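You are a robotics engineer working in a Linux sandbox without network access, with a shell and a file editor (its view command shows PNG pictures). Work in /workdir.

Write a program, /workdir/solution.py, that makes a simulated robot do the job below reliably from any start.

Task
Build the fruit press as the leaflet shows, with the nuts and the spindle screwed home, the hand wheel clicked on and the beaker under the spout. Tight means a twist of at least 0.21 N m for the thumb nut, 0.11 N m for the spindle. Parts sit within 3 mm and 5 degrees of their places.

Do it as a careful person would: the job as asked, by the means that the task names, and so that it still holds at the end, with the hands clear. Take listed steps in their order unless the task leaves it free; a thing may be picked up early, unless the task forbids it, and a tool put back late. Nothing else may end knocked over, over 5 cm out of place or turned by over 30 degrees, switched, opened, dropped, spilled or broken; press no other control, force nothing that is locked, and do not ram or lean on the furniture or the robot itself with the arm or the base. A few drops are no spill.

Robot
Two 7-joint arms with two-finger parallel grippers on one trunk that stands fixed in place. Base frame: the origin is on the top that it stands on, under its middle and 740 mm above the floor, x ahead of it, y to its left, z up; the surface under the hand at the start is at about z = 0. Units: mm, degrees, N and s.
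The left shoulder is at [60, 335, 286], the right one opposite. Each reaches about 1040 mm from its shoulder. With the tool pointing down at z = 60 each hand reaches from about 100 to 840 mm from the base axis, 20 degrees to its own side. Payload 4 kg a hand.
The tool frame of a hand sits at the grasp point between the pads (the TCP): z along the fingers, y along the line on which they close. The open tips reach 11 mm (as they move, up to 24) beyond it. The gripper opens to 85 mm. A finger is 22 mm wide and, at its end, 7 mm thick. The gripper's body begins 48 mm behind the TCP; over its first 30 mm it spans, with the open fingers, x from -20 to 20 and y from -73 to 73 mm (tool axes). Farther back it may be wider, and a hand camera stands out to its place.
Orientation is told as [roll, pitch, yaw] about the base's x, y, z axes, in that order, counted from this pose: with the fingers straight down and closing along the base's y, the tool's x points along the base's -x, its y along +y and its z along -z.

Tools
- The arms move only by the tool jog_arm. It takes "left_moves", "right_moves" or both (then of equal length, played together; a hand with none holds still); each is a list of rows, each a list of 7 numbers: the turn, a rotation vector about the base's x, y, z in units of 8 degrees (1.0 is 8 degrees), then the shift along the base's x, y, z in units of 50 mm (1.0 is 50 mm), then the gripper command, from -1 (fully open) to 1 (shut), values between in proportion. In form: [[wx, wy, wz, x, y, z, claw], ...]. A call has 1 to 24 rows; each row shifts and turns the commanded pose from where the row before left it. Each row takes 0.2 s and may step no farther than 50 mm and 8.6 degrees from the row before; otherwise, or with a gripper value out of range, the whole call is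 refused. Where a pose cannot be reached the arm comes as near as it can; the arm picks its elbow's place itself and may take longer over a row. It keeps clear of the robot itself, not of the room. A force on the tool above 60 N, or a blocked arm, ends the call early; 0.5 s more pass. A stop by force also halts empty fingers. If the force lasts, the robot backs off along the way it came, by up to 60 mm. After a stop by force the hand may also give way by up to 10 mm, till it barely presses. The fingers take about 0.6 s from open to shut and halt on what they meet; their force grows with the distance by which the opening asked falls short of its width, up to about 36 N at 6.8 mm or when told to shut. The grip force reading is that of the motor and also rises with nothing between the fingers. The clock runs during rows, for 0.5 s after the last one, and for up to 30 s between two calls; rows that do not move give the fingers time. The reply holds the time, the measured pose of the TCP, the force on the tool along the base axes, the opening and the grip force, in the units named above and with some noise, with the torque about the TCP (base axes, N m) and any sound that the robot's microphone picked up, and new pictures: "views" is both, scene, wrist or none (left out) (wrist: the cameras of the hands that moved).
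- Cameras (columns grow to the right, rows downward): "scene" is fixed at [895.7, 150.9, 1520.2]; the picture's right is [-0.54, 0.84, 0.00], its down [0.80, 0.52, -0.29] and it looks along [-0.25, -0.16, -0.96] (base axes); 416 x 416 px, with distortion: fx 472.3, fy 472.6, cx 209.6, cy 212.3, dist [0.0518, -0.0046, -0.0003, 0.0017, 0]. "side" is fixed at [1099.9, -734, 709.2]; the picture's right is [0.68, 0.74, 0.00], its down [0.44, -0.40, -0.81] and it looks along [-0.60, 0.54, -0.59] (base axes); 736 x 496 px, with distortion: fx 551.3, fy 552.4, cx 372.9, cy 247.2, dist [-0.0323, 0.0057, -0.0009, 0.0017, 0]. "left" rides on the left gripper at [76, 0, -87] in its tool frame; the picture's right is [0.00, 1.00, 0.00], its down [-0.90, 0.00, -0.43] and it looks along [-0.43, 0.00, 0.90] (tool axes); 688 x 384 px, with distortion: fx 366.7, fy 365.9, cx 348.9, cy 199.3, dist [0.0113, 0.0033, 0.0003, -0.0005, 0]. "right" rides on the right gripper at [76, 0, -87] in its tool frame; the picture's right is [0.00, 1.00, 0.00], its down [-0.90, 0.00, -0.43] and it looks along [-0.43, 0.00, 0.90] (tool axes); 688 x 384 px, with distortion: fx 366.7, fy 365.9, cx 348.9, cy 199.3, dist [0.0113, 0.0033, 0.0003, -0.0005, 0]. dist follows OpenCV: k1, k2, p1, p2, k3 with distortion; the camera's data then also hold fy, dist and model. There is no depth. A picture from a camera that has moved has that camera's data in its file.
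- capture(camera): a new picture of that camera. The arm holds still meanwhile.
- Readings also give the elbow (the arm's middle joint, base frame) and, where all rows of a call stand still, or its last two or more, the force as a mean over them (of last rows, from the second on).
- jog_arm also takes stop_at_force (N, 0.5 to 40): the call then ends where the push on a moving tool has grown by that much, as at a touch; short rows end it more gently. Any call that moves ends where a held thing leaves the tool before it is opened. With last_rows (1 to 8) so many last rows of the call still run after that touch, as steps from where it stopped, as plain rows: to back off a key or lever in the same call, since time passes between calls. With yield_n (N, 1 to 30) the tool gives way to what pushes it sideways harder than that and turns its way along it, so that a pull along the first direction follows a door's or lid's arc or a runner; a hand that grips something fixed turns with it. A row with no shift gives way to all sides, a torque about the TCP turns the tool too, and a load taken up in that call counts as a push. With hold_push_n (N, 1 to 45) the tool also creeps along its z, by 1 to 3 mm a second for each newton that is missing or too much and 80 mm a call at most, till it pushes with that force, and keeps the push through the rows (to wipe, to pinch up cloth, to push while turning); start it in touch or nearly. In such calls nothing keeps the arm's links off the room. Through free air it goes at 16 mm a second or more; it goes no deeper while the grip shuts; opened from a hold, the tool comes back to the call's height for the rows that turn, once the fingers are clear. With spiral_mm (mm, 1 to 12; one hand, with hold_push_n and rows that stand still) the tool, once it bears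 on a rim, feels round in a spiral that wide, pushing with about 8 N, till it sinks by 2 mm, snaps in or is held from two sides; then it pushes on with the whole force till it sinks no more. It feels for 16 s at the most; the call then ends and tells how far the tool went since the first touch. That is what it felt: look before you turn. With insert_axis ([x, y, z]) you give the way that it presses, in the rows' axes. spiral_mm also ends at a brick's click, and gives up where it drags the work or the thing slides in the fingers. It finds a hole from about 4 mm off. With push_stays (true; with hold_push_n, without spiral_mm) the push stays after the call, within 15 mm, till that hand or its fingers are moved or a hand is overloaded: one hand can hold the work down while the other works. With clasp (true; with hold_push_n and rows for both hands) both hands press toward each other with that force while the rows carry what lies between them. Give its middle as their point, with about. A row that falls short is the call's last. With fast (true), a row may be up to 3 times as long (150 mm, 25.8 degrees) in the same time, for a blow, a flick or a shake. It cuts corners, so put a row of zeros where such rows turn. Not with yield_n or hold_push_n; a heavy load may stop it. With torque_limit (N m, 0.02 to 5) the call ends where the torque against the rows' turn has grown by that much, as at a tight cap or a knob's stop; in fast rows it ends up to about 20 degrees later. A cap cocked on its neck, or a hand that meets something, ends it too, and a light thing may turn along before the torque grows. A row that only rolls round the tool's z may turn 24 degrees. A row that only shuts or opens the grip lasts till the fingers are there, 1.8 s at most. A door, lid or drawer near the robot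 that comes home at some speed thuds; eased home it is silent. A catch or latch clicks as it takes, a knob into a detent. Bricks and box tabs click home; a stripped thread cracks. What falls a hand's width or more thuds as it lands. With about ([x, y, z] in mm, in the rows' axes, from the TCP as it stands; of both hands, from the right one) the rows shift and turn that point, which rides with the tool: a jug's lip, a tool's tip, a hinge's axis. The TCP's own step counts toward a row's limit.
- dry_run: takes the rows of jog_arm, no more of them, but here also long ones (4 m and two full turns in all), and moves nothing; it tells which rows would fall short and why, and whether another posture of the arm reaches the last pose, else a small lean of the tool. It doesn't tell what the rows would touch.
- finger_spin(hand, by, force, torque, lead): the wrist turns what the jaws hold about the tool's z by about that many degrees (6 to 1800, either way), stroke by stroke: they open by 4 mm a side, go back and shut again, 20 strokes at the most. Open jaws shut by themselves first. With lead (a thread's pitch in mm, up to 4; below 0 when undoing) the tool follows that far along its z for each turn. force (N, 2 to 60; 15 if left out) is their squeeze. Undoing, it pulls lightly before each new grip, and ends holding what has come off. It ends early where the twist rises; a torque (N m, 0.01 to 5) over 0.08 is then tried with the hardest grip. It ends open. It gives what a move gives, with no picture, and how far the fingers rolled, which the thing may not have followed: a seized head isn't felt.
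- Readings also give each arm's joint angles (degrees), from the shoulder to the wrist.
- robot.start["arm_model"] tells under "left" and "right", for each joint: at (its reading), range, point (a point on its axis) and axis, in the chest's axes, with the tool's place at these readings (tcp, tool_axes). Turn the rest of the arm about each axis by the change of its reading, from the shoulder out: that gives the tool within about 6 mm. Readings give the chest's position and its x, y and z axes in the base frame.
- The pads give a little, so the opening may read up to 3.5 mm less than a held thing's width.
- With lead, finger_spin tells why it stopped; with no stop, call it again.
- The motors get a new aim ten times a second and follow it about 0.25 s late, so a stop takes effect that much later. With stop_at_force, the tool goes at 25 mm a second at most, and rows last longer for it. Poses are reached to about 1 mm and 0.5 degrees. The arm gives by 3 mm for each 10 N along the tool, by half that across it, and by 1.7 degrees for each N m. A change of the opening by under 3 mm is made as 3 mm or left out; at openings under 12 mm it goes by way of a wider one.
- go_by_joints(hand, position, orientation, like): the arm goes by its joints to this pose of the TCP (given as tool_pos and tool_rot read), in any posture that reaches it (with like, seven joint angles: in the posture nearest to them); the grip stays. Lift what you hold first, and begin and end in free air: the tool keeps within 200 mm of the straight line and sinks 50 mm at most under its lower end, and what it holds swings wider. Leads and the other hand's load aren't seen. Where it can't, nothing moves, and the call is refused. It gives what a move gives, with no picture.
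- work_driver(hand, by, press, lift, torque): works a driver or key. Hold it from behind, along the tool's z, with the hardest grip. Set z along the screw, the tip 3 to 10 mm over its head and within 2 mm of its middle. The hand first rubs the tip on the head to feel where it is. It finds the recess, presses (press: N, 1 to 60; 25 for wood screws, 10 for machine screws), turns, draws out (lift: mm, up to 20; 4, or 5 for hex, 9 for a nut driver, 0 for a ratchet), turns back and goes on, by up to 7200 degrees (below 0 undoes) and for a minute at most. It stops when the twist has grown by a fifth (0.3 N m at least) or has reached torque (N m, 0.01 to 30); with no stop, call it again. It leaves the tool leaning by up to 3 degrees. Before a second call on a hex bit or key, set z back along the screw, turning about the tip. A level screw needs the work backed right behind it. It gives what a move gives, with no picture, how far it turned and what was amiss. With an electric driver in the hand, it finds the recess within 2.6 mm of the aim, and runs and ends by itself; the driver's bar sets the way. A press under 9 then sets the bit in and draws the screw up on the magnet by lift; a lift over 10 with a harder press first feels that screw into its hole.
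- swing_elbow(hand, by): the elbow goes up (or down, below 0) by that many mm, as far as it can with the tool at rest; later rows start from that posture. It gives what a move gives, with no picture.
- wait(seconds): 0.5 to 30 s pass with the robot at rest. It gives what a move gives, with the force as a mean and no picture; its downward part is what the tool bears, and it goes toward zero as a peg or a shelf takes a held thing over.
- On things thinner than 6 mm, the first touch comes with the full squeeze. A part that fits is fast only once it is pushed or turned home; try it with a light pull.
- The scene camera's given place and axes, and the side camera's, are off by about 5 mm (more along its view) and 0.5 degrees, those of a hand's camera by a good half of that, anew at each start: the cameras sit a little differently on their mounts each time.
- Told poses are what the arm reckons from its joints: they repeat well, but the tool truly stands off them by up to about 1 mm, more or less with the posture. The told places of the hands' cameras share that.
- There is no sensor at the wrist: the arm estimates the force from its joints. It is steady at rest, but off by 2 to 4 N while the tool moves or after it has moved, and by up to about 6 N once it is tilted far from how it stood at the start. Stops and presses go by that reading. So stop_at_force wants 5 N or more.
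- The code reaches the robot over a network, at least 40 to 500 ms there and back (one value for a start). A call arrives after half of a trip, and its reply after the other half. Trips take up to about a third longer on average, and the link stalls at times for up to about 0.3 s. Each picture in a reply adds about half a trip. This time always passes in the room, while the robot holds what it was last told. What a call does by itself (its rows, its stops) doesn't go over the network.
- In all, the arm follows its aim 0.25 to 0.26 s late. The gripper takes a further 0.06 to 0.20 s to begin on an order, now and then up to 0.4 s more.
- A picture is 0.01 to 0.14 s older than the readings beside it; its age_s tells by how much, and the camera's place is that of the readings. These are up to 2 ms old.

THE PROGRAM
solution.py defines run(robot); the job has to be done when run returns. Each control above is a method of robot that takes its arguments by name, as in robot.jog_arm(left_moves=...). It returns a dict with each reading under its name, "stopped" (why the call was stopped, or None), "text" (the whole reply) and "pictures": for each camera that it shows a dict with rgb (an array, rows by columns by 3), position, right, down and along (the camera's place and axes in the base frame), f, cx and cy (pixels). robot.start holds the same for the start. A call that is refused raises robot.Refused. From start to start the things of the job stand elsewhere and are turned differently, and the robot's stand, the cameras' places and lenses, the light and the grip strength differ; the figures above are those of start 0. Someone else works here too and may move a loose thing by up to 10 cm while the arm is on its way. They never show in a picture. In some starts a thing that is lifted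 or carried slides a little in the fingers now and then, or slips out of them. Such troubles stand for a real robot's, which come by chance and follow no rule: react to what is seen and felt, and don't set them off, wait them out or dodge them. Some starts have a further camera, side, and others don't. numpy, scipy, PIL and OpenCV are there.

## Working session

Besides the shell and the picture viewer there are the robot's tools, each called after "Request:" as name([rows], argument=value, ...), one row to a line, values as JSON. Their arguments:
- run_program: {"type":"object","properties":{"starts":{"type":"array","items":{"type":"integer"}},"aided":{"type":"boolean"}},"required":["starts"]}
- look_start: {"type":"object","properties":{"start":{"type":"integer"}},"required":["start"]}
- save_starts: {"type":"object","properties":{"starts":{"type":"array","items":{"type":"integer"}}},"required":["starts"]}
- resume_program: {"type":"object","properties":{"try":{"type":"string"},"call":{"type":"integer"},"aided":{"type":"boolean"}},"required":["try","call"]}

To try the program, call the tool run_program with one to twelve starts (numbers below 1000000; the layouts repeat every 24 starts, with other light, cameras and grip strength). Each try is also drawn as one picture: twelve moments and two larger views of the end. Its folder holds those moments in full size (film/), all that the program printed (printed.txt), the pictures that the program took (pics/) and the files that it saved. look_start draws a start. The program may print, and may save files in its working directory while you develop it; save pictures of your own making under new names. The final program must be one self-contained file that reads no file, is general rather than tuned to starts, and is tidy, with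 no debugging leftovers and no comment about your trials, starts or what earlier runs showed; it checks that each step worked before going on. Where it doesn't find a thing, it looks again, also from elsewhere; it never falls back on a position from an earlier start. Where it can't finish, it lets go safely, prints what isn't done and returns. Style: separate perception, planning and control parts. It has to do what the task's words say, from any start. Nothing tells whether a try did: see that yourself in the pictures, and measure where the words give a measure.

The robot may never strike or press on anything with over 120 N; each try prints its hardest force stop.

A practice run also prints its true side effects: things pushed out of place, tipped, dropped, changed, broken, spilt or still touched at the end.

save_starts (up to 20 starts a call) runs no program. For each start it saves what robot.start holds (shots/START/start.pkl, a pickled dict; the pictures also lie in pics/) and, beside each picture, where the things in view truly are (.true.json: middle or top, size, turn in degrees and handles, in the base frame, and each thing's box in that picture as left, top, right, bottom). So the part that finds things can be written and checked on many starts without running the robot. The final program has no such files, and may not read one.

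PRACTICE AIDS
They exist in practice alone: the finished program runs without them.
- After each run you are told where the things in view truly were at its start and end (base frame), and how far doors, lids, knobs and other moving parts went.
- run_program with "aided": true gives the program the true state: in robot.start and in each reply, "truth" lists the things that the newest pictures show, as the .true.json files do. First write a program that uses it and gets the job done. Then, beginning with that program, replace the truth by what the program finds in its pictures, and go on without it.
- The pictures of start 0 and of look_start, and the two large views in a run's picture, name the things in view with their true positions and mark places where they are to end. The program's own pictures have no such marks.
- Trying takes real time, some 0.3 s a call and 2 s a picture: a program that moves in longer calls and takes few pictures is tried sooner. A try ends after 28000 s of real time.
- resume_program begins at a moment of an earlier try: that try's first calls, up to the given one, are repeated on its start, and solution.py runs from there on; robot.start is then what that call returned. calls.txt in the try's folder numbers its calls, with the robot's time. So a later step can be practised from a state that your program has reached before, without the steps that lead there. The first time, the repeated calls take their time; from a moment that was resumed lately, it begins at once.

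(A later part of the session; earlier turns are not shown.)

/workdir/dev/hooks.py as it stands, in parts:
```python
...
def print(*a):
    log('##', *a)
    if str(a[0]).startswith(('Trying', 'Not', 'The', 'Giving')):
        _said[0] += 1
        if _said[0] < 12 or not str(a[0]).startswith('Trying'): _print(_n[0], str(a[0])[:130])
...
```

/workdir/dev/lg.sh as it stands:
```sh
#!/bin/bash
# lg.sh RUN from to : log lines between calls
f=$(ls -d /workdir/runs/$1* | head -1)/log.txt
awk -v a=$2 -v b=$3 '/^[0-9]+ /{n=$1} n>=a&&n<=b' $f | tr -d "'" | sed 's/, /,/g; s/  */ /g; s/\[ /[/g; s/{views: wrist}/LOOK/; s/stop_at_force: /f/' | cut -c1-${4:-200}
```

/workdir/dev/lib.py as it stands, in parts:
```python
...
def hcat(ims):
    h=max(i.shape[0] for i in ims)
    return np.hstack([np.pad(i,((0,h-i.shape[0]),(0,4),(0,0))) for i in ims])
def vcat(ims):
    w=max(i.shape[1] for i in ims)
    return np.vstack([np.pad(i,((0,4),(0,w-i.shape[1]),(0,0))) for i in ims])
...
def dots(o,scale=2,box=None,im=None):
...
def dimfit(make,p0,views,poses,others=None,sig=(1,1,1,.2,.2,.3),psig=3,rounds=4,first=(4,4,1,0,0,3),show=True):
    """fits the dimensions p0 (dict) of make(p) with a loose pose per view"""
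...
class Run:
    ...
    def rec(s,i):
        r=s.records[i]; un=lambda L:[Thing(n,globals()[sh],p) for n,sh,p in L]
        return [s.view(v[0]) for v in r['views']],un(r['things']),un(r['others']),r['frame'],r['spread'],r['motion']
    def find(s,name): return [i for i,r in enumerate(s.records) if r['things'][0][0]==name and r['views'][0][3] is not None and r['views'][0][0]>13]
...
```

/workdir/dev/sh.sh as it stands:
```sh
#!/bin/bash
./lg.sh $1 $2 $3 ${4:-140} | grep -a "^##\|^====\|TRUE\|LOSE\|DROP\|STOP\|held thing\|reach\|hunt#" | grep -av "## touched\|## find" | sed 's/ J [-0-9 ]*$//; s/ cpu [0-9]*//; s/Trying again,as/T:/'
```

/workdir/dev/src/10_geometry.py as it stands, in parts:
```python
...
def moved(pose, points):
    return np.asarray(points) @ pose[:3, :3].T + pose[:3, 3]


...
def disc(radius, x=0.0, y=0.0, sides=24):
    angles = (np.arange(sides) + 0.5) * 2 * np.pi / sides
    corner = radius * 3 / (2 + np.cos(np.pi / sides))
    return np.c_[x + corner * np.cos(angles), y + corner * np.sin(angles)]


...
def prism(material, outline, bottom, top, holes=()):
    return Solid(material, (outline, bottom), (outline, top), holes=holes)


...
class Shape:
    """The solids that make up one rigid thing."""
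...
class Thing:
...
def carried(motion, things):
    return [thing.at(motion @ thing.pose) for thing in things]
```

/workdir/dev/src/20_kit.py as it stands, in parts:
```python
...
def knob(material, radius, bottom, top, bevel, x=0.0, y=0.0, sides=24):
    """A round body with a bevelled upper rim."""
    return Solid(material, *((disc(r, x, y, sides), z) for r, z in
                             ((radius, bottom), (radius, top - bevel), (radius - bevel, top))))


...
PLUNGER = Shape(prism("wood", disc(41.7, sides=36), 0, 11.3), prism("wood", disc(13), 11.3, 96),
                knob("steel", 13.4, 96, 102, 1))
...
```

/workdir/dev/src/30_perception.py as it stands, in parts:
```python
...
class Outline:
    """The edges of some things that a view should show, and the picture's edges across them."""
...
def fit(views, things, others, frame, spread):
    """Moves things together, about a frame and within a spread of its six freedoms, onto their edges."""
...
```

View /tmp/a.png

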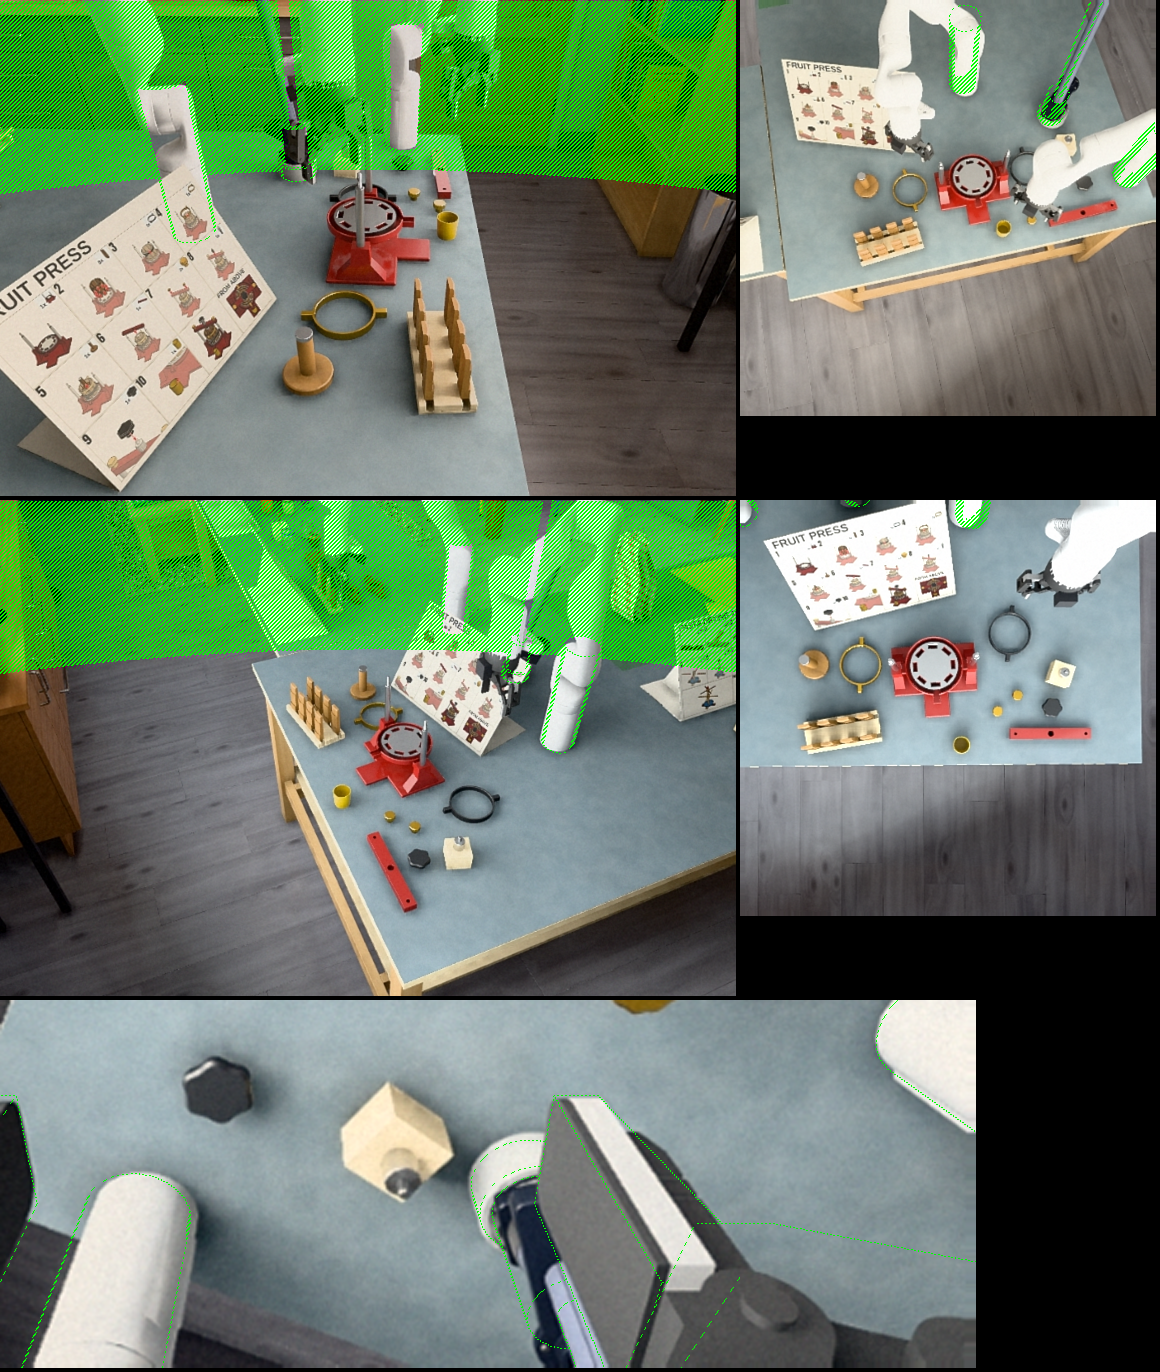

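```bash
cd /workdir/dev; ./lg.sh 016_start78 236 372 190 | grep -av "fit#\|LOOK" | sed 's/ J [-0-9 ]*$//' | grep -av "^[0-9]* t[0-9]* l jog[0-9]* p.*w85" | cut -c1-170
```

```text
236 t643 l jog1 p[720.6,449.8,58.1] r[-0.1,-0.1,-165.1] F[0.3,-0.1,2.2] w41.6
237 t645 l jog6 {f9} p[720.4,449.6,27.8] r[0.1,0.2,-165.1] F[-0.2,0.4,2.2] w41.6
238 t647 l jog1 p[720.4,449.8,28.7] r[0.2,0.2,-165.1] F[-0.2,0.6,2.4] w29.6
## grip nut 29.6
239 t648 l jog6 {f20} p[720.7,450.2,59.0] r[0.1,0.3,-165.1] F[-0.5,-0.4,0.4] w0.0 STOP6: the held thing left the tool
## Trying again,as the left arm was stopped: stopped in row 6 (left hand): the held thing left the tool; the commanded pose is now the measured one.
==== step 12 nut EMPTY at call 239 cpu 171
240 t650 l jog3 p[720.6,450.2,58.9] r[0.1,0.2,-165.1] F[-0.4,-0.4,0.3] w0.0
 LOSE nut [720.8 450.2 42.2]
241 t651 l jog1 p[720.6,450.2,58.9] r[0.1,0.2,-165.1] F[-0.4,-0.5,0.4] w41.6
242 t653 l jog5 p[720.8,450.0,94.3] r[0.1,0.3,-165.1] F[-0.9,0.2,1.9] w41.6
==== step 12 nut SEARCH nut False at call 242 cpu 171
243 t659 l jog24 p[642.3,387.3,292.7] r[-7.5,-2.5,80.5] F[-0.2,-0.2,2.1] w41.6
244 t660 l jog5 p[621.9,370.2,291.9] r[-5.4,-6.2,50.0] F[-0.8,-0.3,1.1] w41.6
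 hunt#0
## hunt nut 72 [720. 450. 12.] 2
==== step 12 nut TRANSFER at call 251 cpu 190
## PLAN nut left 0.0 29.5 0.0 base
252 t702 l jog24 p[718.8,450.5,214.6] r[0.1,3.4,-164.8] F[-0.6,-0.8,0.8] w62.0
253 t704 l jog4 p[719.1,450.2,98.6] r[0.0,0.1,-164.8] F[0.0,1.4,1.6] w62.0
255 t706 l jog4 p[719.6,450.4,57.7] r[0.0,0.1,-164.8] F[-1.2,-0.3,3.2] w42.0
257 t709 l jog6 {f9} p[719.4,450.5,28.9] r[0.0,0.1,-164.8] F[-1.0,0.3,1.7] w42.0
258 t711 l jog1 p[719.2,450.5,29.4] r[-0.1,-0.3,-164.7] F[-1.2,-0.5,2.3] w29.6
## grip nut 29.6
259 t713 l jog6 {f20} p[719.4,450.2,59.6] r[-0.2,-0.3,-164.7] F[0.7,-1.5,-0.6] w29.6
260 t720 l jog24 p[671.0,378.3,309.6] r[-0.2,5.9,-172.8] F[-0.4,0.0,0.8] w29.6
261 t723 l jog13 p[526.7,162.4,310.6] r[-0.2,-0.3,163.3] F[0.7,0.2,0.8] w29.6
263 t728 l jog6 p[528.2,162.5,279.6] r[-0.2,-0.4,162.9] F[-1.0,-0.4,1.8] w29.6
264 t730 l jog6 {f7} p[528.4,162.0,272.1] r[0.0,-0.3,162.9] F[-0.6,0.3,1.5] w29.6 STOP6: force
## touched True 0.9
265 t764 l fin0 {by: 480,lead: np.float64(1.25),torque: 0.3} p[528.7,161.8,270.4] r[0.8,0.1,42.7] F[-2.0,-0.9,2.0] w44.0 fingers rolled: 480.0 | strokes: 4
266 t765 l jog1 p[527.7,161.6,269.6] r[0.1,0.2,42.7] F[0.2,-0.2,2.7] w44.0
267 t826 l fin0 {by: 1800,lead: np.float64(1.25),torque: 0.3} p[528.5,161.7,267.2] r[0.7,0.5,-37.7] F[-0.6,1.1,2.5] w44.0 fingers rolled: 800.0 | strokes: 5
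268 t897 l fin0 {by: 1800,lead: np.float64(1.25),torque: 0.3} p[528.3,162.2,264.5] r[-0.2,-0.4,-37.8] F[-0.2,1.6,1.0] w44.0 fingers rolled: 900.0 | strokes: 6
269 t918 l fin0 {by: 1800,lead: np.float64(1.25),torque: 0.3} p[527.8,162.7,264.8] r[-0.1,-0.1,133.2] F[0.2,0.5,0.4] w44.0 the twist at the wrist rose to the torque asked
270 t925 l fin0 {by: 40,lead: np.float64(1.25),torque: 0.7} p[528.1,162.6,264.3] r[-0.1,-0.1,93.1] F[-1.3,0.9,0.7] w43.2 fingers rolled: 40.0 | strokes: 1
271 t926 l jog1 p[528.1,162.6,264.3] r[-0.1,-0.1,93.1] F[-1.3,0.8,0.7] w43.2
272 t928 l jog5 p[528.1,162.8,299.8] r[-0.1,-0.1,93.1] F[-0.5,-0.1,0.7] w43.2
273 t930 l jog11 p[527.7,162.1,333.8] r[0.3,0.0,163.0] F[-0.9,0.6,0.8] w43.2
## seated nut True [0.3 -0.3 0.2] [-1.1 0.2 0. ]
==== step 13 nut TRANSFER at call 274 cpu 195
## PLAN nut left 0.0 29.5 0.0 base
275 t937 l jog19 p[592.8,497.6,98.9] r[0.1,0.0,-165.2] F[-1.2,-0.3,2.1] w61.2
277 t940 l jog4 p[592.5,497.2,57.6] r[0.1,0.0,-165.1] F[-0.5,0.3,2.1] w41.2
279 t943 l jog6 {f9} p[592.1,497.2,28.6] r[0.1,0.0,-165.1] F[0.2,-0.9,2.5] w41.2
280 t944 l jog1 p[592.3,497.2,29.0] r[0.1,0.0,-165.2] F[-0.7,-0.4,2.5] w29.6
## grip nut 29.6
281 t946 l jog6 {f20} p[591.9,497.5,59.1] r[0.1,0.0,-165.2] F[-1.9,-0.7,0.6] w29.6
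282 t953 l jog24 p[569.6,444.6,308.7] r[-0.2,0.0,-171.7] F[-0.3,0.1,0.2] w0.0 STOP24: the held thing left the tool heard: thud
## Trying again,as the left arm was stopped: stopped in row 24 (left hand): the held thing left the tool; the commanded pose is now the measured one.
==== step 13 nut EMPTY at call 282 cpu 198
283 t954 l jog3 p[569.5,444.5,308.6] r[-0.2,0.0,-171.7] F[-0.2,0.2,0.2] w0.0
 LOSE nut [569.7 444.6 291.6]
284 t956 l jog1 p[569.6,444.5,308.6] r[-0.2,0.0,-171.7] F[-0.3,0.2,0.2] w41.6
285 t957 l jog5 p[569.6,444.2,344.6] r[-0.2,0.1,-171.7] F[0.6,-0.3,1.7] w41.6
==== step 13 nut SEARCH nut False at call 285 cpu 198
286 t962 l jog20 p[509.9,369.3,415.9] r[0.0,-0.1,52.2] F[-0.7,0.5,0.4] w41.6
288 t967 l jog13 p[596.5,364.7,419.7] r[-6.9,4.1,132.1] F[-1.1,-0.2,1.1] w84.8
290 t973 l jog17 p[561.1,528.6,419.8] r[6.8,3.9,-107.8] F[-1.7,0.1,1.3] w84.8
292 t977 l jog13 p[484.7,489.4,416.3] r[0.3,0.0,-27.9] F[-1.1,0.9,1.7] w84.8
 hunt#1
## hunt nut 52 [643. 432. 11.] 178
==== step 13 nut TRANSFER at call 293 cpu 231
## PLAN nut left 14.56 17 2.31 None
294 t1014 l jog24 p[627.6,484.8,89.5] r[-2.5,-40.1,-70.1] F[-0.5,0.9,-0.3] w46.8
296 t1016 l jog4 p[639.5,456.0,54.6] r[-3.0,-39.8,-77.6] F[-1.0,2.4,-0.4] w26.8
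298 t1019 l jog5 {f9} p[641.7,441.4,36.7] r[-2.6,-39.9,-78.1] F[-1.4,0.6,0.6] w26.8
299 t1020 l jog1 p[642.0,442.3,38.2] r[-2.4,-40.0,-78.2] F[-0.1,1.6,3.7] w16.0
## grip nut 16.0
300 t1022 l jog6 {f20} p[641.7,441.7,66.9] r[-2.6,-39.9,-78.1] F[0.0,2.1,-0.9] w16.0
301 t1026 l jog24 p[654.9,446.3,66.6] r[43.0,-8.8,-159.6] F[-0.9,0.0,-0.3] w0.0 STOP12: the held thing left the tool
## Trying again,as the left arm was stopped: stopped in row 12 (left hand): the held thing left the tool; the commanded pose is now the measured one.
==== step 13 nut EMPTY at call 301 cpu 249
302 t1027 l jog3 p[654.9,446.3,66.6] r[43.0,-8.8,-159.6] F[-0.4,0.9,0.4] w0.0
 LOSE nut [666.7 430.2 44.9]
303 t1028 l jog1 p[654.9,446.3,66.6] r[43.0,-8.8,-159.6] F[-0.4,0.9,0.4] w26.8
304 t1030 l jog5 p[650.7,469.6,91.9] r[43.0,-8.7,-159.5] F[-0.6,-0.5,0.2] w26.8
==== step 13 nut SEARCH nut False at call 304 cpu 250
305 t1036 l jog24 p[599.5,399.5,292.7] r[-1.9,18.0,110.4] F[-0.5,0.8,0.5] w26.8
306 t1039 l jog11 p[565.6,351.8,292.3] r[-5.1,-6.2,48.9] F[-2.0,0.3,1.5] w26.8
 hunt#2
## hunt nut 66 [669. 441. 12.] 180
==== step 13 nut TRANSFER at call 313 cpu 265
## PLAN nut left 13.71 17 2.42 None
314 t1090 l jog24 p[635.5,409.6,292.1] r[-32.7,-2.7,179.7] F[-1.9,0.0,2.9] w47.2
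315 t1095 l jog21 p[680.3,376.3,80.0] r[-0.2,-50.2,100.6] F[-0.5,-1.3,4.0] w47.2
317 t1098 l jog4 p[675.8,410.1,51.7] r[0.0,-50.2,102.6] F[-0.1,-0.1,3.7] w27.2
319 t1101 l jog5 {f9} p[671.2,427.6,35.5] r[-0.2,-50.2,101.5] F[-0.2,0.1,2.9] w27.2
320 t1102 l jog1 p[671.6,426.9,36.5] r[-0.1,-50.2,101.0] F[-0.3,-0.1,6.0] w16.8
## grip nut 16.8
321 t1104 l jog6 {f20} p[671.6,427.1,66.1] r[-0.2,-50.1,101.1] F[-0.6,1.7,1.0] w16.8
322 t1108 l jog24 p[673.0,422.1,105.5] r[-31.3,-38.3,143.4] F[0.4,0.5,2.6] w0.0 STOP11: the held thing left the tool
## Trying again,as the left arm was stopped: stopped in row 11 (left hand): the held thing left the tool; the commanded pose is now the measured one.
==== step 13 nut EMPTY at call 322 cpu 284
323 t1109 l jog3 p[673.0,422.4,105.4] r[-31.1,-38.4,143.3] F[0.8,0.0,3.1] w0.0
 LOSE nut [676.6 436.2 81.7]
324 t1111 l jog1 p[673.0,422.4,105.3] r[-31.1,-38.4,143.2] F[0.8,0.0,3.1] w26.8
325 t1112 l jog5 p[677.2,395.5,129.3] r[-31.1,-38.3,143.2] F[-0.7,2.3,2.3] w26.8
==== step 13 nut SEARCH nut False at call 325 cpu 284
326 t1118 l jog24 p[581.9,359.2,292.7] r[-3.7,-7.5,54.3] F[-1.4,-0.2,0.6] w26.8
327 t1120 l jog2 p[576.5,357.2,292.1] r[-5.2,-6.1,49.6] F[-1.4,0.8,1.1] w26.8
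329 t1124 l jog13 p[699.7,355.1,308.0] r[-6.8,3.7,129.0] F[-1.7,0.2,1.6] w84.8
331 t1130 l jog18 p[672.1,519.8,308.0] r[6.7,4.2,-110.5] F[-2.8,0.9,1.2] w84.8
333 t1134 l jog13 p[556.3,479.5,291.8] r[5.2,-6.2,-31.0] F[0.3,1.0,0.6] w84.8
 hunt#3
## hunt nut 69 [704. 451. 12.] 180
==== step 13 nut TRANSFER at call 334 cpu 306
## PLAN nut left 14.54 29.5 2.38 None
335 t1171 l jog24 p[658.1,423.5,292.1] r[-26.8,-0.6,174.9] F[-0.8,-0.3,2.5] w60.0
336 t1176 l jog21 p[711.2,395.7,78.3] r[0.4,-40.1,94.0] F[-0.8,0.3,4.0] w60.0
338 t1178 l jog4 p[708.1,419.9,51.0] r[0.3,-40.1,95.6] F[-0.6,0.0,4.4] w40.0
340 t1182 l jog7 {f9} p[704.8,440.6,26.3] r[0.8,-39.9,96.1] F[0.0,-0.2,3.4] w40.0
341 t1183 l jog1 p[704.9,440.3,26.5] r[0.8,-39.8,96.1] F[0.4,-0.4,4.3] w29.2
## grip nut 29.2
342 t1185 l jog6 {f20} p[705.2,440.4,56.9] r[0.8,-39.8,96.1] F[-1.1,0.1,1.3] w29.2
343 t1189 l jog17 p[676.4,441.1,59.0] r[-0.1,50.6,104.6] F[-0.4,0.9,-0.2] w29.2
345 t1192 l jog6 p[676.7,439.6,34.4] r[-0.5,49.7,104.3] F[-0.7,0.5,-2.0] w29.2
346 t1194 l jog12 {f7} p[676.9,439.6,24.8] r[0.2,49.5,104.7] F[-1.6,1.4,1.5] w29.2 STOP7: force
347 t1196 l jog1 p[676.9,439.6,24.6] r[0.2,49.5,104.8] F[-1.3,1.4,0.8] w39.6
348 t1197 l jog5 p[670.3,466.0,47.4] r[0.1,49.5,104.7] F[0.4,0.5,-1.7] w39.6
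 LOSE nut [680. 426.8 14.5]
==== step 13 nut SEARCH nut False at call 348 cpu 326
349 t1203 l jog24 p[581.8,353.0,292.6] r[-6.2,-5.5,49.9] F[0.0,-0.1,1.2] w39.6
350 t1204 l jog1 p[579.4,349.7,292.1] r[-5.4,-6.5,48.5] F[-0.3,0.7,1.0] w39.6
 hunt#4
## hunt nut 59 [681. 426. 14.] 89
==== step 13 nut TRANSFER at call 357 cpu 339
## PLAN nut left 3.98 29.5 1.87 None
358 t1243 l jog24 p[655.4,400.1,292.2] r[-27.1,-2.6,174.0] F[-2.0,-0.5,3.4] w59.2
359 t1248 l jog19 p[695.6,368.8,82.9] r[-0.2,-40.0,106.0] F[0.0,0.6,3.8] w59.2
361 t1250 l jog4 p[689.2,393.5,52.9] r[0.0,-40.0,105.1] F[-2.0,-1.6,2.3] w39.2
363 t1254 l jog6 {f9} p[685.0,410.9,29.8] r[0.2,-40.1,102.4] F[-1.1,-0.1,2.4] w39.2
364 t1255 l jog1 p[685.0,410.6,29.7] r[0.2,-40.1,102.3] F[-0.8,0.0,3.1] w29.6
## grip nut 29.6
365 t1257 l jog6 {f20} p[684.4,410.9,60.1] r[0.2,-40.1,102.3] F[-0.9,0.3,0.8] w29.6
366 t1261 l jog16 p[676.5,441.7,63.3] r[-0.1,49.2,104.6] F[-0.8,1.2,-1.3] w29.6
368 t1264 l jog6 p[676.3,439.7,37.8] r[-0.1,49.2,104.7] F[-0.3,0.9,-1.5] w29.6
369 t1266 l jog12 {f7} p[676.5,440.1,28.2] r[-0.1,49.2,104.6] F[-0.7,1.1,0.5] w29.6 STOP7: force
370 t1267 l jog1 p[676.5,440.1,28.1] r[-0.1,49.2,104.6] F[-0.3,1.0,0.0] w39.6
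371 t1269 l jog5 p[670.1,465.7,51.0] r[-0.2,49.2,104.6] F[-1.7,0.6,-0.3] w39.6
372 t1270 l jog4 p[662.0,492.4,73.1] r[-0.1,49.2,105.1] F[-0.2,1.0,-1.9] w39.6
```

```bash
cd /workdir/dev; ./lg.sh 016_start76 193 226 190 | sed 's/ J [-0-9 ]*$//' | cut -c1-150; echo; ./lg.sh 016_start75 22 46 190 | sed 's/ J [-0-9 ]*$//' | cut -c1-150 | tail -42
```

```text
193 t577 l jog1 LOOK p[461.6,272.9,311.3] r[0.1,5.9,178.8] F[0.4,-0.6,-0.4] w26.4
 fit#131 v193 brass hoopx1 sup 0.73 ext 91 d[0.3 0.4 0. ] [0.1 1.2 0.9] -> [536.9 271.5 154. ] -0.3 mid[537.1 271.5 162. ]
## seated brass hoop True [0.4 0.4 0. ] [0.1 1.2 0.9]
==== step 10 plunger TRANSFER at call 193 cpu 152
## PLAN plunger left 0.0 26 0.0 base
194 t582 l jog12 p[447.5,-136.7,170.0] r[0.0,-0.2,134.8] F[-1.6,0.7,1.7] w58.3
195 t583 l jog1 LOOK p[447.2,-136.3,170.2] r[0.0,-0.2,134.8] F[-0.9,0.2,0.9] w58.3
 fit#132 v195 plungerx1 sup 0.49 ext 133 d[-0.7 -0.4 -0. ] [0. 0. -0.] -> [446. -135.5 -0. ] -45.0 mid[446. -135.5 51. ]
196 t585 l jog4 p[446.2,-135.7,136.7] r[0.0,-0.2,134.8] F[-0.3,0.0,0.1] w38.1
197 t586 l jog1 LOOK p[446.2,-135.7,137.0] r[0.0,-0.2,134.8] F[-0.2,0.2,0.3] w38.1
 fit#133 v197 plungerx1 sup 0.49 ext 137 d[-0.1 0.1 -0. ] [0. 0. -0.] -> [446. -135.4 -0. ] -45.0 mid[446. -135.4 51. ]
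198 t589 l jog8 {f9} p[446.1,-135.0,100.3] r[0.4,0.1,134.8] F[-0.1,-0.4,0.8] w38.1
199 t591 l jog1 p[446.2,-135.3,101.2] r[0.3,0.2,134.8] F[-0.1,-0.5,1.0] w26.4
## grip plunger 26.4
200 t593 l jog6 {f20} p[445.8,-135.1,131.5] r[0.4,0.2,134.8] F[0.9,0.5,-1.1] w26.4
201 t601 l jog24 p[482.0,27.4,342.0] r[0.7,1.2,152.5] F[1.0,-1.1,-2.6] w26.4
202 t606 l jog22 p[537.1,271.4,305.8] r[0.1,0.2,178.8] F[1.2,-1.2,-1.5] w26.4
203 t608 l jog1 LOOK p[537.1,271.3,306.2] r[0.1,0.2,178.8] F[1.1,-1.2,-1.4] w26.4
 fit#134 v203 plungerx1 sup 0.34 ext 111 d[0.2 -0.1 0.2] [0.1 -0.3 -0. ] -> [536.7 271.4 204.8] -1.0 mid[537. 271.1 255.8]
 fit#135 v203 plungerx1 sup 0.31 ext 102 d[1. -0.3 -0.8] [0. -0.7 -0. ] -> [536.9 271.5 205.8] -1.0 mid[537.6 271.3 256.8]
 fit#136 v203 plungerx1 sup 0.28 ext 116 d[-0.1 -0.7 6.6] [0.2 -0.8 -0. ] -> [554.1 271.8 200.1] -1.0 mid[544.2 271.7 250.1]
 fit#137 v203 plungerx1 sup 0.24 ext 151 d[-3.5 -0.3 17.4] [-0.5 -1.6 -0. ] -> [567. 270. 194.2] -0.7 mid[547.6 270.7 241.4]
 fit#138 v203 plungerx1 sup 0.14 ext 167 d[-1.7 -0.5 20.6] [-0.2 1. -0. ] -> [588.4 270.3 202.2] -0.7 mid[557.6 270.9 242.9]
 fit#139 v203 plungerx1 sup 0.34 ext 105 d[3. -0.1 -5.4] [0.2 6.8 -0. ] -> [532. 271.6 210.8] -1.0 mid[536.7 271.2 261.5]
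 fit#140 v203 plungerx1 sup 0.18 ext 75 d[-4.4 -0.1 -0.9] [-0.1 -0.2 -0. ] -> [496.5 271.9 213.6] -1.1 mid[517.5 271.4 260.1]
 fit#141 v203 plungerx1 sup 0.14 ext 56 d[-4. -0.1 -4.8] [-0. 0.3 -0. ] -> [481.7 272.4 226.3] -1.1 mid[511.4 271.6 267.8]
## Trying again,as the plunger is not held as it should be.
==== step 10 plunger EMPTY at call 203 cpu 159
204 t611 l jog3 p[537.1,271.4,306.2] r[0.1,0.2,178.8] F[1.1,-1.5,-1.5] w26.4
205 t618 l jog24 p[520.3,482.6,250.7] r[0.2,0.2,-165.2] F[-1.6,-2.8,0.5] w26.4
206 t620 l jog6 p[520.0,482.9,136.0] r[0.2,0.2,-165.3] F[-0.1,-1.5,1.1] w26.4
207 t621 l jog1 LOOK p[520.1,482.9,136.5] r[0.2,0.2,-165.3] F[-0.2,-1.5,0.9] w26.4
 fit#142 v207 plungerx1 sup 0.57 ext 114 d[0.8 -0.1 -1.7] [0.1 -1. 0. ] -> [519.3 482.5 37. ] 14.9 mid[520.2 482.6 88. ]
208 t623 l jog6 p[518.8,482.8,109.4] r[0.5,1.2,-165.3] F[2.0,0.0,-0.9] w26.4
209 t625 l jog12 {f7} p[519.2,483.1,101.1] r[0.5,1.1,-165.2] F[-0.4,0.6,0.4] w26.4 STOP6: force
210 t627 l jog1 p[519.2,483.0,101.1] r[0.4,1.1,-165.2] F[0.0,0.8,0.7] w38.5
211 t629 l jog5 p[518.8,482.7,136.5] r[0.4,1.1,-165.2] F[0.5,-0.9,1.2] w38.5
212 t630 l jog4 p[520.0,483.0,171.0] r[0.1,0.4,-165.2] F[0.1,-0.4,0.0] w38.5
213 t632 l jog1 LOOK p[520.0,483.0,171.1] r[0.1,0.4,-165.2] F[0.3,-0.4,-0.1] w38.5
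 fit#143 v213 plungerx1 sup 0.56 ext 139 d[-1.3 -0.5 -0.2] [-0. -0.4 -0. ] -> [519.3 482. -0.2] 15.0 mid[518.9 481.9 50.8]
## seated plunger True [-1.1 -0.8 -0.2] [0.1 -0.4 0. ]
==== step 10 plunger TRANSFER at call 213 cpu 160
## PLAN plunger left 0.0 26 0.0 base
214 t634 l jog1 p[520.1,483.0,171.0] r[0.0,-0.1,-164.7] F[1.1,-0.6,-1.1] w58.3
215 t635 l jog1 LOOK p[520.1,483.0,171.1] r[0.0,-0.1,-164.7] F[1.0,-0.7,-1.1] w58.3
 fit#144 v215 plungerx1 sup 0.51 ext 141 d[-0.9 -0.5 0. ] [0. 0. 0.] -> [519.2 482.1 0. ] 15.0 mid[519.2 482.1 51. ]
216 t637 l jog4 p[519.3,482.1,136.3] r[0.0,-0.2,-164.7] F[-0.6,-0.4,3.2] w38.5
217 t638 l jog1 LOOK p[519.4,482.2,136.5] r[0.0,-0.1,-164.7] F[-0.8,-0.4,3.0] w38.5
 fit#145 v217 plungerx1 sup 0.50 ext 147 d[-0. -0. 0.] [0. 0. 0.] -> [519.2 482. 0. ] 15.0 mid[519.2 482. 51. ]
218 t641 l jog8 {f9} p[519.1,482.2,101.1] r[0.1,0.1,-165.1] F[0.4,1.1,1.8] w38.5
219 t643 l jog1 p[519.1,482.3,101.5] r[0.1,0.1,-165.1] F[0.5,1.1,1.7] w26.4
## grip plunger 26.4
220 t645 l jog7 {f20} p[519.6,482.1,136.7] r[0.1,0.2,-165.1] F[-0.4,0.7,-1.1] w26.4
221 t652 l jog24 p[536.6,271.0,366.0] r[0.2,0.2,178.5] F[-0.9,0.9,-0.2] w26.4
222 t654 l jog6 p[536.5,271.1,306.0] r[0.1,0.2,178.5] F[0.5,0.8,0.1] w26.4
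223 t655 l jog1 LOOK p[536.4,271.1,306.2] r[0.1,0.2,178.5] F[0.5,0.8,0.0] w26.4
 fit#146 v223 plungerx1 sup 0.37 ext 101 d[2.8 -0.1 -1.8] [0.1 -0.1 0. ] -> [539.3 271.1 206.5] -1.4 mid[539.3 271. 257.5]
 fit#147 v223 plungerx1 sup 0.38 ext 103 d[3.5 0.1 -2.6] [0.4 -0.5 -0. ] -> [539.4 271.4 207.4] -1.4 mid[539.7 271. 258.4]
 fit#148 v223 plungerx1 sup 0.31 ext 115 d[-0.3 -0.4 8.5] [0.1 -1.3 -0. ] -> [552.7 271. 197.7] -1.4 mid[543.1 271.2 247.9]
 fit#149 v223 plungerx1 sup 0.32 ext 137 d[-4.5 -0.3 18.8] [-0.6 -5.7 0. ] -> [559.8 269.8 190.4] -1.1 mid[543.7 270.7 238.8]
 fit#150 v223 plungerx1 sup 0.15 ext 167 d[-0.1 -0.5 20.2] [0. -0.3 0. ] -> [587.8 270.1 201.1] -1.3 mid[558. 270.9 242.5]
 fit#151 v223 plungerx1 sup 0.28 ext 103 d[1.2 0.1 -0.8] [-0.2 5.7 -0. ] -> [528.1 270.7 206. ] -1.4 mid[533.6 270.7 256.7]
 fit#152 v223 plungerx1 sup 0.19 ext 77 d[-4.7 0. 2.3] [-0.1 0.2 0. ] -> [496.3 271.8 209.8] -1.5 mid[516.8 271.3 256.5]
 fit#153 v223 plungerx1 sup 0.17 ext 58 d[-3.7 -0.1 -3.6] [-0.1 0.2 0. ] -> [481.4 272.4 224.9] -1.5 mid[511.2 271.6 266.3]
 fit#154 v223 basex11 sup 0.52 ext 689 d[0.3 0.3 -0. ] [0. 0. 0.] -> [537.1 271.4 0. ] -1.2 mid[567. 270.8 123.5]
224 t660 l jog6 p[532.8,272.3,283.9] r[0.6,0.7,179.0] F[-0.4,-1.8,0.8] w26.4
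225 t662 l jog1 p[533.0,272.2,284.2] r[0.6,0.7,179.0] F[-0.5,-1.7,0.8] w26.4
226 t666 l jog18 {f9} p[533.5,272.0,193.7] r[0.6,0.7,178.5] F[-0.3,-2.0,0.9] w26.4

 fit#51 v16 black hoopx1 sup 0.68 ext 220 d[-0.1 0.4 -0.1] [-0.1 -0.3 -0.1] -> [493.9 447.7 -0.1] 179.9 mid[494. 447.7 7.5]
 fit#52 v18 black hoopx1 sup 0.57 ext 214 d[0.4 0. -0.1] [-0.1 0.1 -0. ] -> [493.5 448.1 -0.1] 179.9 mid[493.5 448.1 7.5]
 fit#53 v21 black hoopx1 sup 0.68 ext 253 d[-0.1 -0.2 0.6] [-0. 0.1 -0. ] -> [494. 448.3 0.6] 179.9 mid[494. 448.3 8.2]
 fit#54 v24 black hoopx1 sup 0.69 ext 252 d[0.1 -0.1 0.2] [-0. -0.1 0.1] -> [493.8 448.2 0.2] -179.9 mid[493.8 448.2 7.8]
 MOUNT [0.2,0.59,4.94] [0.09,0.13,0.07] [493.9,448.1]
## PLAN stave left 3.78 32 3.0 base
25 t131 l jog24 p[715.7,-102.3,281.5] r[0.0,30.0,174.8] F[-0.5,1.0,-0.3] w59.2
26 t133 l jog4 p[716.0,-102.8,174.0] r[0.0,30.0,174.7] F[-0.3,-0.1,1.8] w59.2
27 t134 l jog1 LOOK p[716.0,-102.8,174.2] r[0.0,30.0,174.7] F[-0.2,-0.2,1.8] w59.2
 fit#55 v27 rackx9 sup 0.80 ext 673 d[-1.3 0.8 0. ] [0. 0. 0.8] -> [703.4 -22.5 0. ] -4.5 mid[703.4 -22.5 9.5]
 fit#56 v27 stavex1 sup 0.77 ext 76 d[-0.1 -0. 0. ] [0.1 -0.1 -0. ] -> [725.2 -102.4 6. ] -4.5 mid[725. -102.4 56.9]
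28 t137 l jog4 p[715.3,-101.0,139.9] r[-0.1,29.9,175.2] F[0.2,1.4,1.8] w39.2
29 t138 l jog1 LOOK p[715.5,-101.2,140.5] r[0.0,30.0,175.2] F[0.1,0.9,1.7] w39.2
 fit#57 v29 rackx9 sup 0.84 ext 682 d[0.1 -0.2 0. ] [0. 0. 0.] -> [703.5 -22.7 0. ] -4.5 mid[703.5 -22.7 9.5]
 fit#58 v29 stavex1 sup 0.77 ext 79 d[-0. -0.2 0.1] [0.2 0.1 -0.2] -> [725.2 -102.7 6.1] -4.7 mid[725.1 -102.9 57. ]
30 t140 l jog1 p[714.6,-102.7,140.8] r[0.0,30.0,175.2] F[0.9,1.1,1.8] w39.2
31 t142 l jog7 {f9} p[715.2,-103.0,109.3] r[-0.6,29.8,175.4] F[1.9,0.9,3.2] w39.2
32 t144 l jog1 p[715.1,-102.8,109.2] r[-0.6,29.8,175.4] F[1.8,1.0,3.5] w31.7
## grip stave 31.7
33 t146 l jog7 {f20} p[715.0,-102.6,142.3] r[-0.6,29.8,175.4] F[0.8,0.9,-0.8] w31.7
34 t154 l jog24 p[633.6,61.3,326.0] r[-0.7,24.9,129.0] F[0.9,-0.4,-0.7] w31.7
35 t159 l jog21 p[567.4,194.4,292.6] r[-0.1,30.0,91.2] F[-0.3,2.5,0.3] w31.7
36 t160 l jog1 LOOK p[567.4,194.4,292.3] r[-0.2,30.0,91.2] F[-0.1,3.0,0.2] w31.7
 fit#59 v36 stavex1 sup 0.75 ext 69 d[-0.8 0.5 0.1] [-0.2 -0. -0.2] -> [567. 184.6 188.7] -89.0 mid[567.4 184.9 239.6]
 fit#60 v36 basex1 sup 0.19 ext 250 d[-1.5 8.1 -0. ] [0. 0. 0.5] -> [566.3 243.8 -0. ] 1.6 mid[596.2 244.6 123.5]
 LOSE base [597.8 236.5 123.5]
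## Trying again,as the base is not where it should be.
==== step 0 stave EMPTY at call 36 cpu 96
37 t162 l jog3 p[567.5,194.4,292.4] r[-0.2,30.0,91.2] F[-0.2,2.8,0.3] w31.7
38 t169 l jog24 p[713.0,-95.4,372.4] r[1.9,34.5,174.5] F[1.5,1.5,0.5] w31.7
39 t173 l jog14 p[716.7,-101.2,141.0] r[-0.4,30.0,175.6] F[-0.1,0.2,1.7] w31.7
40 t174 l jog1 LOOK p[716.6,-101.3,141.5] r[-0.4,30.0,175.6] F[-0.3,0.3,1.6] w31.7
 fit#61 v40 stavex1 sup 0.82 ext 67 d[1.6 -0.1 -1.1] [0.3 -0.2 0.1] -> [726.9 -101.8 39.6] -4.4 mid[726.8 -101.9 90.5]
 fit#62 v40 rackx8 sup 0.82 ext 555 d[0.3 0.2 0. ] [0. 0. -0.] -> [703.8 -22.5 0. ] -4.5 mid[703.8 -22.5 9.5]
41 t176 l jog3 p[715.4,-101.6,125.9] r[-0.4,30.1,175.5] F[1.0,1.5,-1.0] w31.7
42 t180 l jog11 {f7} p[715.8,-101.8,109.4] r[-0.3,30.0,175.6] F[1.2,1.0,2.1] w31.7 STOP11: force
## touched True 1.5
43 t182 l jog5 {f13} p[715.8,-101.9,109.2] r[-0.2,30.4,175.6] F[-0.9,3.2,10.9] w31.7
## pushed 1.4
44 t184 l jog1 p[715.6,-101.7,109.3] r[-0.2,30.4,175.6] F[0.8,0.9,0.5] w39.6
45 t186 l jog5 p[714.8,-101.6,134.5] r[-0.6,29.8,175.4] F[0.8,1.4,-0.8] w39.6
46 t188 l jog4 p[715.6,-101.3,174.3] r[-0.5,29.9,175.9] F[-0.7,-0.1,-1.8] w39.6
```

```bash
cd /workdir/dev; cat > t62.py <<'E'
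from lib import *
R=Run('016_start76'); ims=[]
for i in (133,134,146):
    V,T,O,fr,sp,mo=R.rec(i); o=Outline(V[0],carried(mo,T),O,4); ims.append(dots(o,2,'auto'))
cv2.imwrite('/tmp/a.png',hcat(ims))
E
python3 t62.py; for s in 72 73 74 75 76 77 78 79 80 81 82 83; do grep -a "plungerx1" /workdir/runs/016_start$s/log.txt | awk '$2 ~ /^v/ {printf "%s:%s ",$2,$5}' | tr ' ' '\n' | tail -4 | tr '\n' ' '; echo; done
```

```text
v209:0.60 v211:0.56 v217:0.55 v224:0.65 
v207:0.26 v207:0.20 v207:0.18 v215:0.54 
v232:0.30 v232:0.22 v232:0.20 v240:0.60 
v256:0.28 v256:0.14 v256:0.17 v264:0.56 
v223:0.28 v223:0.19 v223:0.17 v232:0.58 
v201:0.49 v201:0.21 v201:0.20 v209:0.61 
v195:0.58 v197:0.55 v203:0.57 v212:0.58 
v197:0.60 v199:0.57 v205:0.51 v212:0.58 
v202:0.27 v202:0.23 v202:0.21 v210:0.56 
v217:0.27 v217:0.29 v217:0.27 v225:0.59 
v206:0.28 v206:0.18 v206:0.24 v214:0.64 
v196:0.60 v198:0.55 v204:0.55 v211:0.55 
```

View /tmp/a.png

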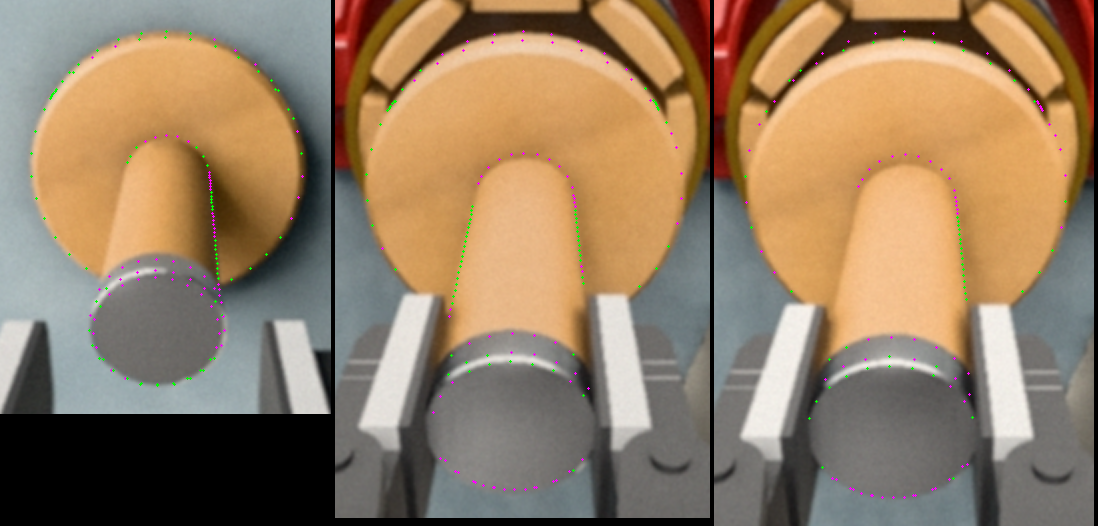

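```bash
cd /workdir/dev; cat > t63.py <<'E'
from lib import *
views,poses,others=[],[],[]
for s in (72,73,74,75,76,77,78,79,81,82,83):
    R=Run(f'016_start{s}'); seen=set()
    for i in R.find('plunger'):
        V,T,O,fr,sp,mo=R.rec(i); v=V[0]
        if v.number<100 or v.number in seen or T[0].tilt>3: continue
        seen.add(v.number); P=mo@T[0].pose
        if P[2,3]>150: P=T[0].pose
        if len(views)%3!=1 or P[2,3]>150 or True: views.append(v); poses.append(P); others.append(O)
print(len(views))
def make(p): return Shape(knob("wood",p.R,0,p.H,p.b,sides=36),prism("wood",disc(p.r),p.H,p.z0),knob("steel",p.c,p.z0,p.z1,p.cb))
k=[i for i in range(len(views)) if i%4!=1 or True][:40]
sh,P=dimfit(make,dict(R=42,H=12,b=2,r=13,c=13.2,z0=96,z1=102,cb=1.3),[views[i] for i in k],[poses[i] for i in k],[others[i] for i in k],sig=(1,1,.4,.3,.3,.01),first=(1,1,.3,0,0,0),show=False)
ims=[dots(Outline(views[i],[Thing('x',sh,P[j])],others[i],4),2,'auto') for j,i in enumerate(k) if j in (16,17,18,19,2,6)]
cv2.imwrite('/tmp/a.png',vcat([hcat(ims[:3]),hcat(ims[3:])]))
E
OMP_NUM_THREADS=1 python3 t63.py
```

```text
49
support 0.63 R=42.02(0.06) H=13.18(0.28) b=2.03(0.04) r=13.08(0.03) c=13.37(0.03) z0=91.76(0.20) z1=100.21(0.18) cb=0.04(0.03)
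```

View /tmp/a.png

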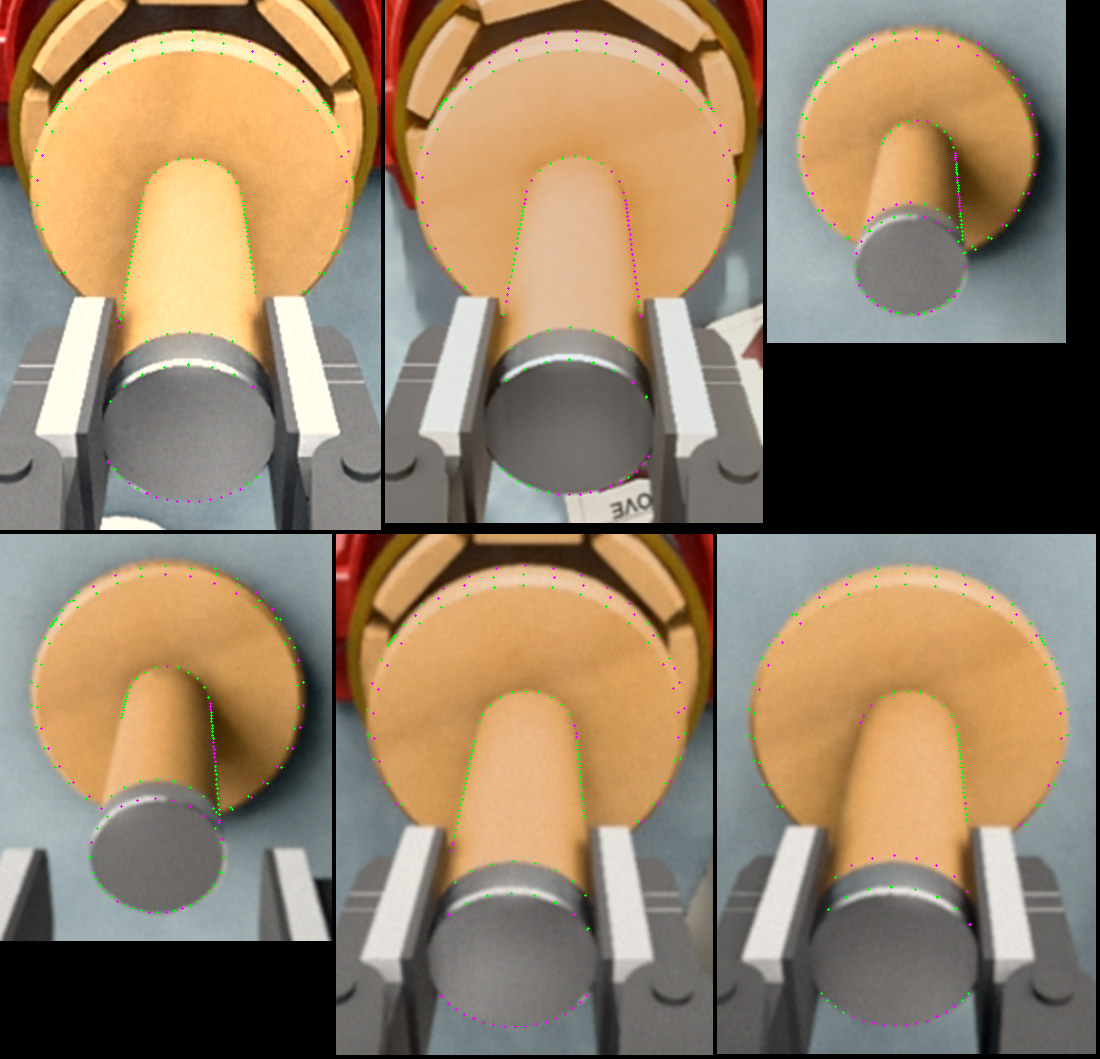

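```bash
cd /workdir/dev; cat > t64.py <<'E'
from lib import *
recs=[]
for s in (72,73,74,75,76,77,78,79,80,81,82,83):
    R=Run(f'016_start{s}'); seen=set()
    for i in R.find('plunger'):
        r=R.rec(i); v=r[0][0]
        if v.number<100 or v.number in seen or r[1][0].tilt>3: continue
        seen.add(v.number); recs.append((s,r))
def make(p): return Shape(knob("wood",p.R,0,p.H,p.b,sides=36),prism("wood",disc(p.r),p.H,p.z0),knob("steel",p.c,p.z0,102,1.2))
P0=[r[1][0].pose if r[1][0].pose[2,3]>150 else r[5]@r[1][0].pose for s,r in recs]
sh,P=dimfit(make,dict(R=42,H=14,b=2,r=13,c=13.2,z0=94),[r[0][0] for s,r in recs],P0,[r[2] for s,r in recs],sig=(1,1,.3,.3,.3,.01),first=(1,1,.3,0,0,0),show=False)
M={'old':PLUNGER,'new':sh,'flat':Shape(knob("wood",42,0,14,2,sides=36),prism("wood",disc(13),14,94),prism("steel",disc(13.2),94,101.3))}
for name,shape in M.items():
    out=[]
    for s,(V,T,O,fr,sp,mo) in recs:
        f=fit(V,[Thing('plunger',shape,T[0].pose)],O,fr,sp); d=moved(f.motion@T[0].pose,[0,0,5])-moved(T[0].pose,[0,0,5])
        out.append((T[0].pose[2,3],f.support,*(d@V[0].hand.pose[:3,:3])))
    out=np.array(out)
    for lab,m in(('table',out[:,0]<10),('hand',out[:,0]>150),('seat',(out[:,0]>80)&(out[:,0]<100))):
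        print(name,lab,m.sum(),'sup',out[m,1].min().round(2),out[m,1].mean().round(2),'d',out[m,2:].mean(0),out[m,2:].std(0))
E
OMP_NUM_THREADS=1 python3 t64.py
```

```text
support 0.62 R=41.74(0.04) H=14.67(0.17) b=2.01(0.03) r=12.98(0.02) c=13.75(0.01) z0=94.47(0.07)
old table 27 sup 0.48 0.56 d [-0.23  0.62  0.02] [1.53 1.35 0.05]
old hand 13 sup 0.32 0.47 d [ 0.47 -0.1  -1.31] [0.92 0.44 0.61]
old seat 12 sup 0.54 0.58 d [-0.09  0.21 -2.48] [1.2  0.84 1.84]
new table 27 sup 0.53 0.64 d [0.04 0.69 0.02] [1.53 1.33 0.08]
new hand 13 sup 0.44 0.59 d [ 0.02 -0.09 -0.03] [0.38 0.44 0.36]
new seat 12 sup 0.52 0.58 d [-0.8   0.18 -0.42] [1.   0.68 0.41]
flat table 27 sup 0.52 0.6 d [-0.3   0.72  0.05] [1.52 1.39 0.22]
flat hand 13 sup 0.42 0.6 d [-0.44 -0.09  0.19] [0.37 0.44 0.37]
flat seat 12 sup 0.47 0.54 d [ 0.06  0.09 -1.9 ] [0.77 0.78 0.57]
```

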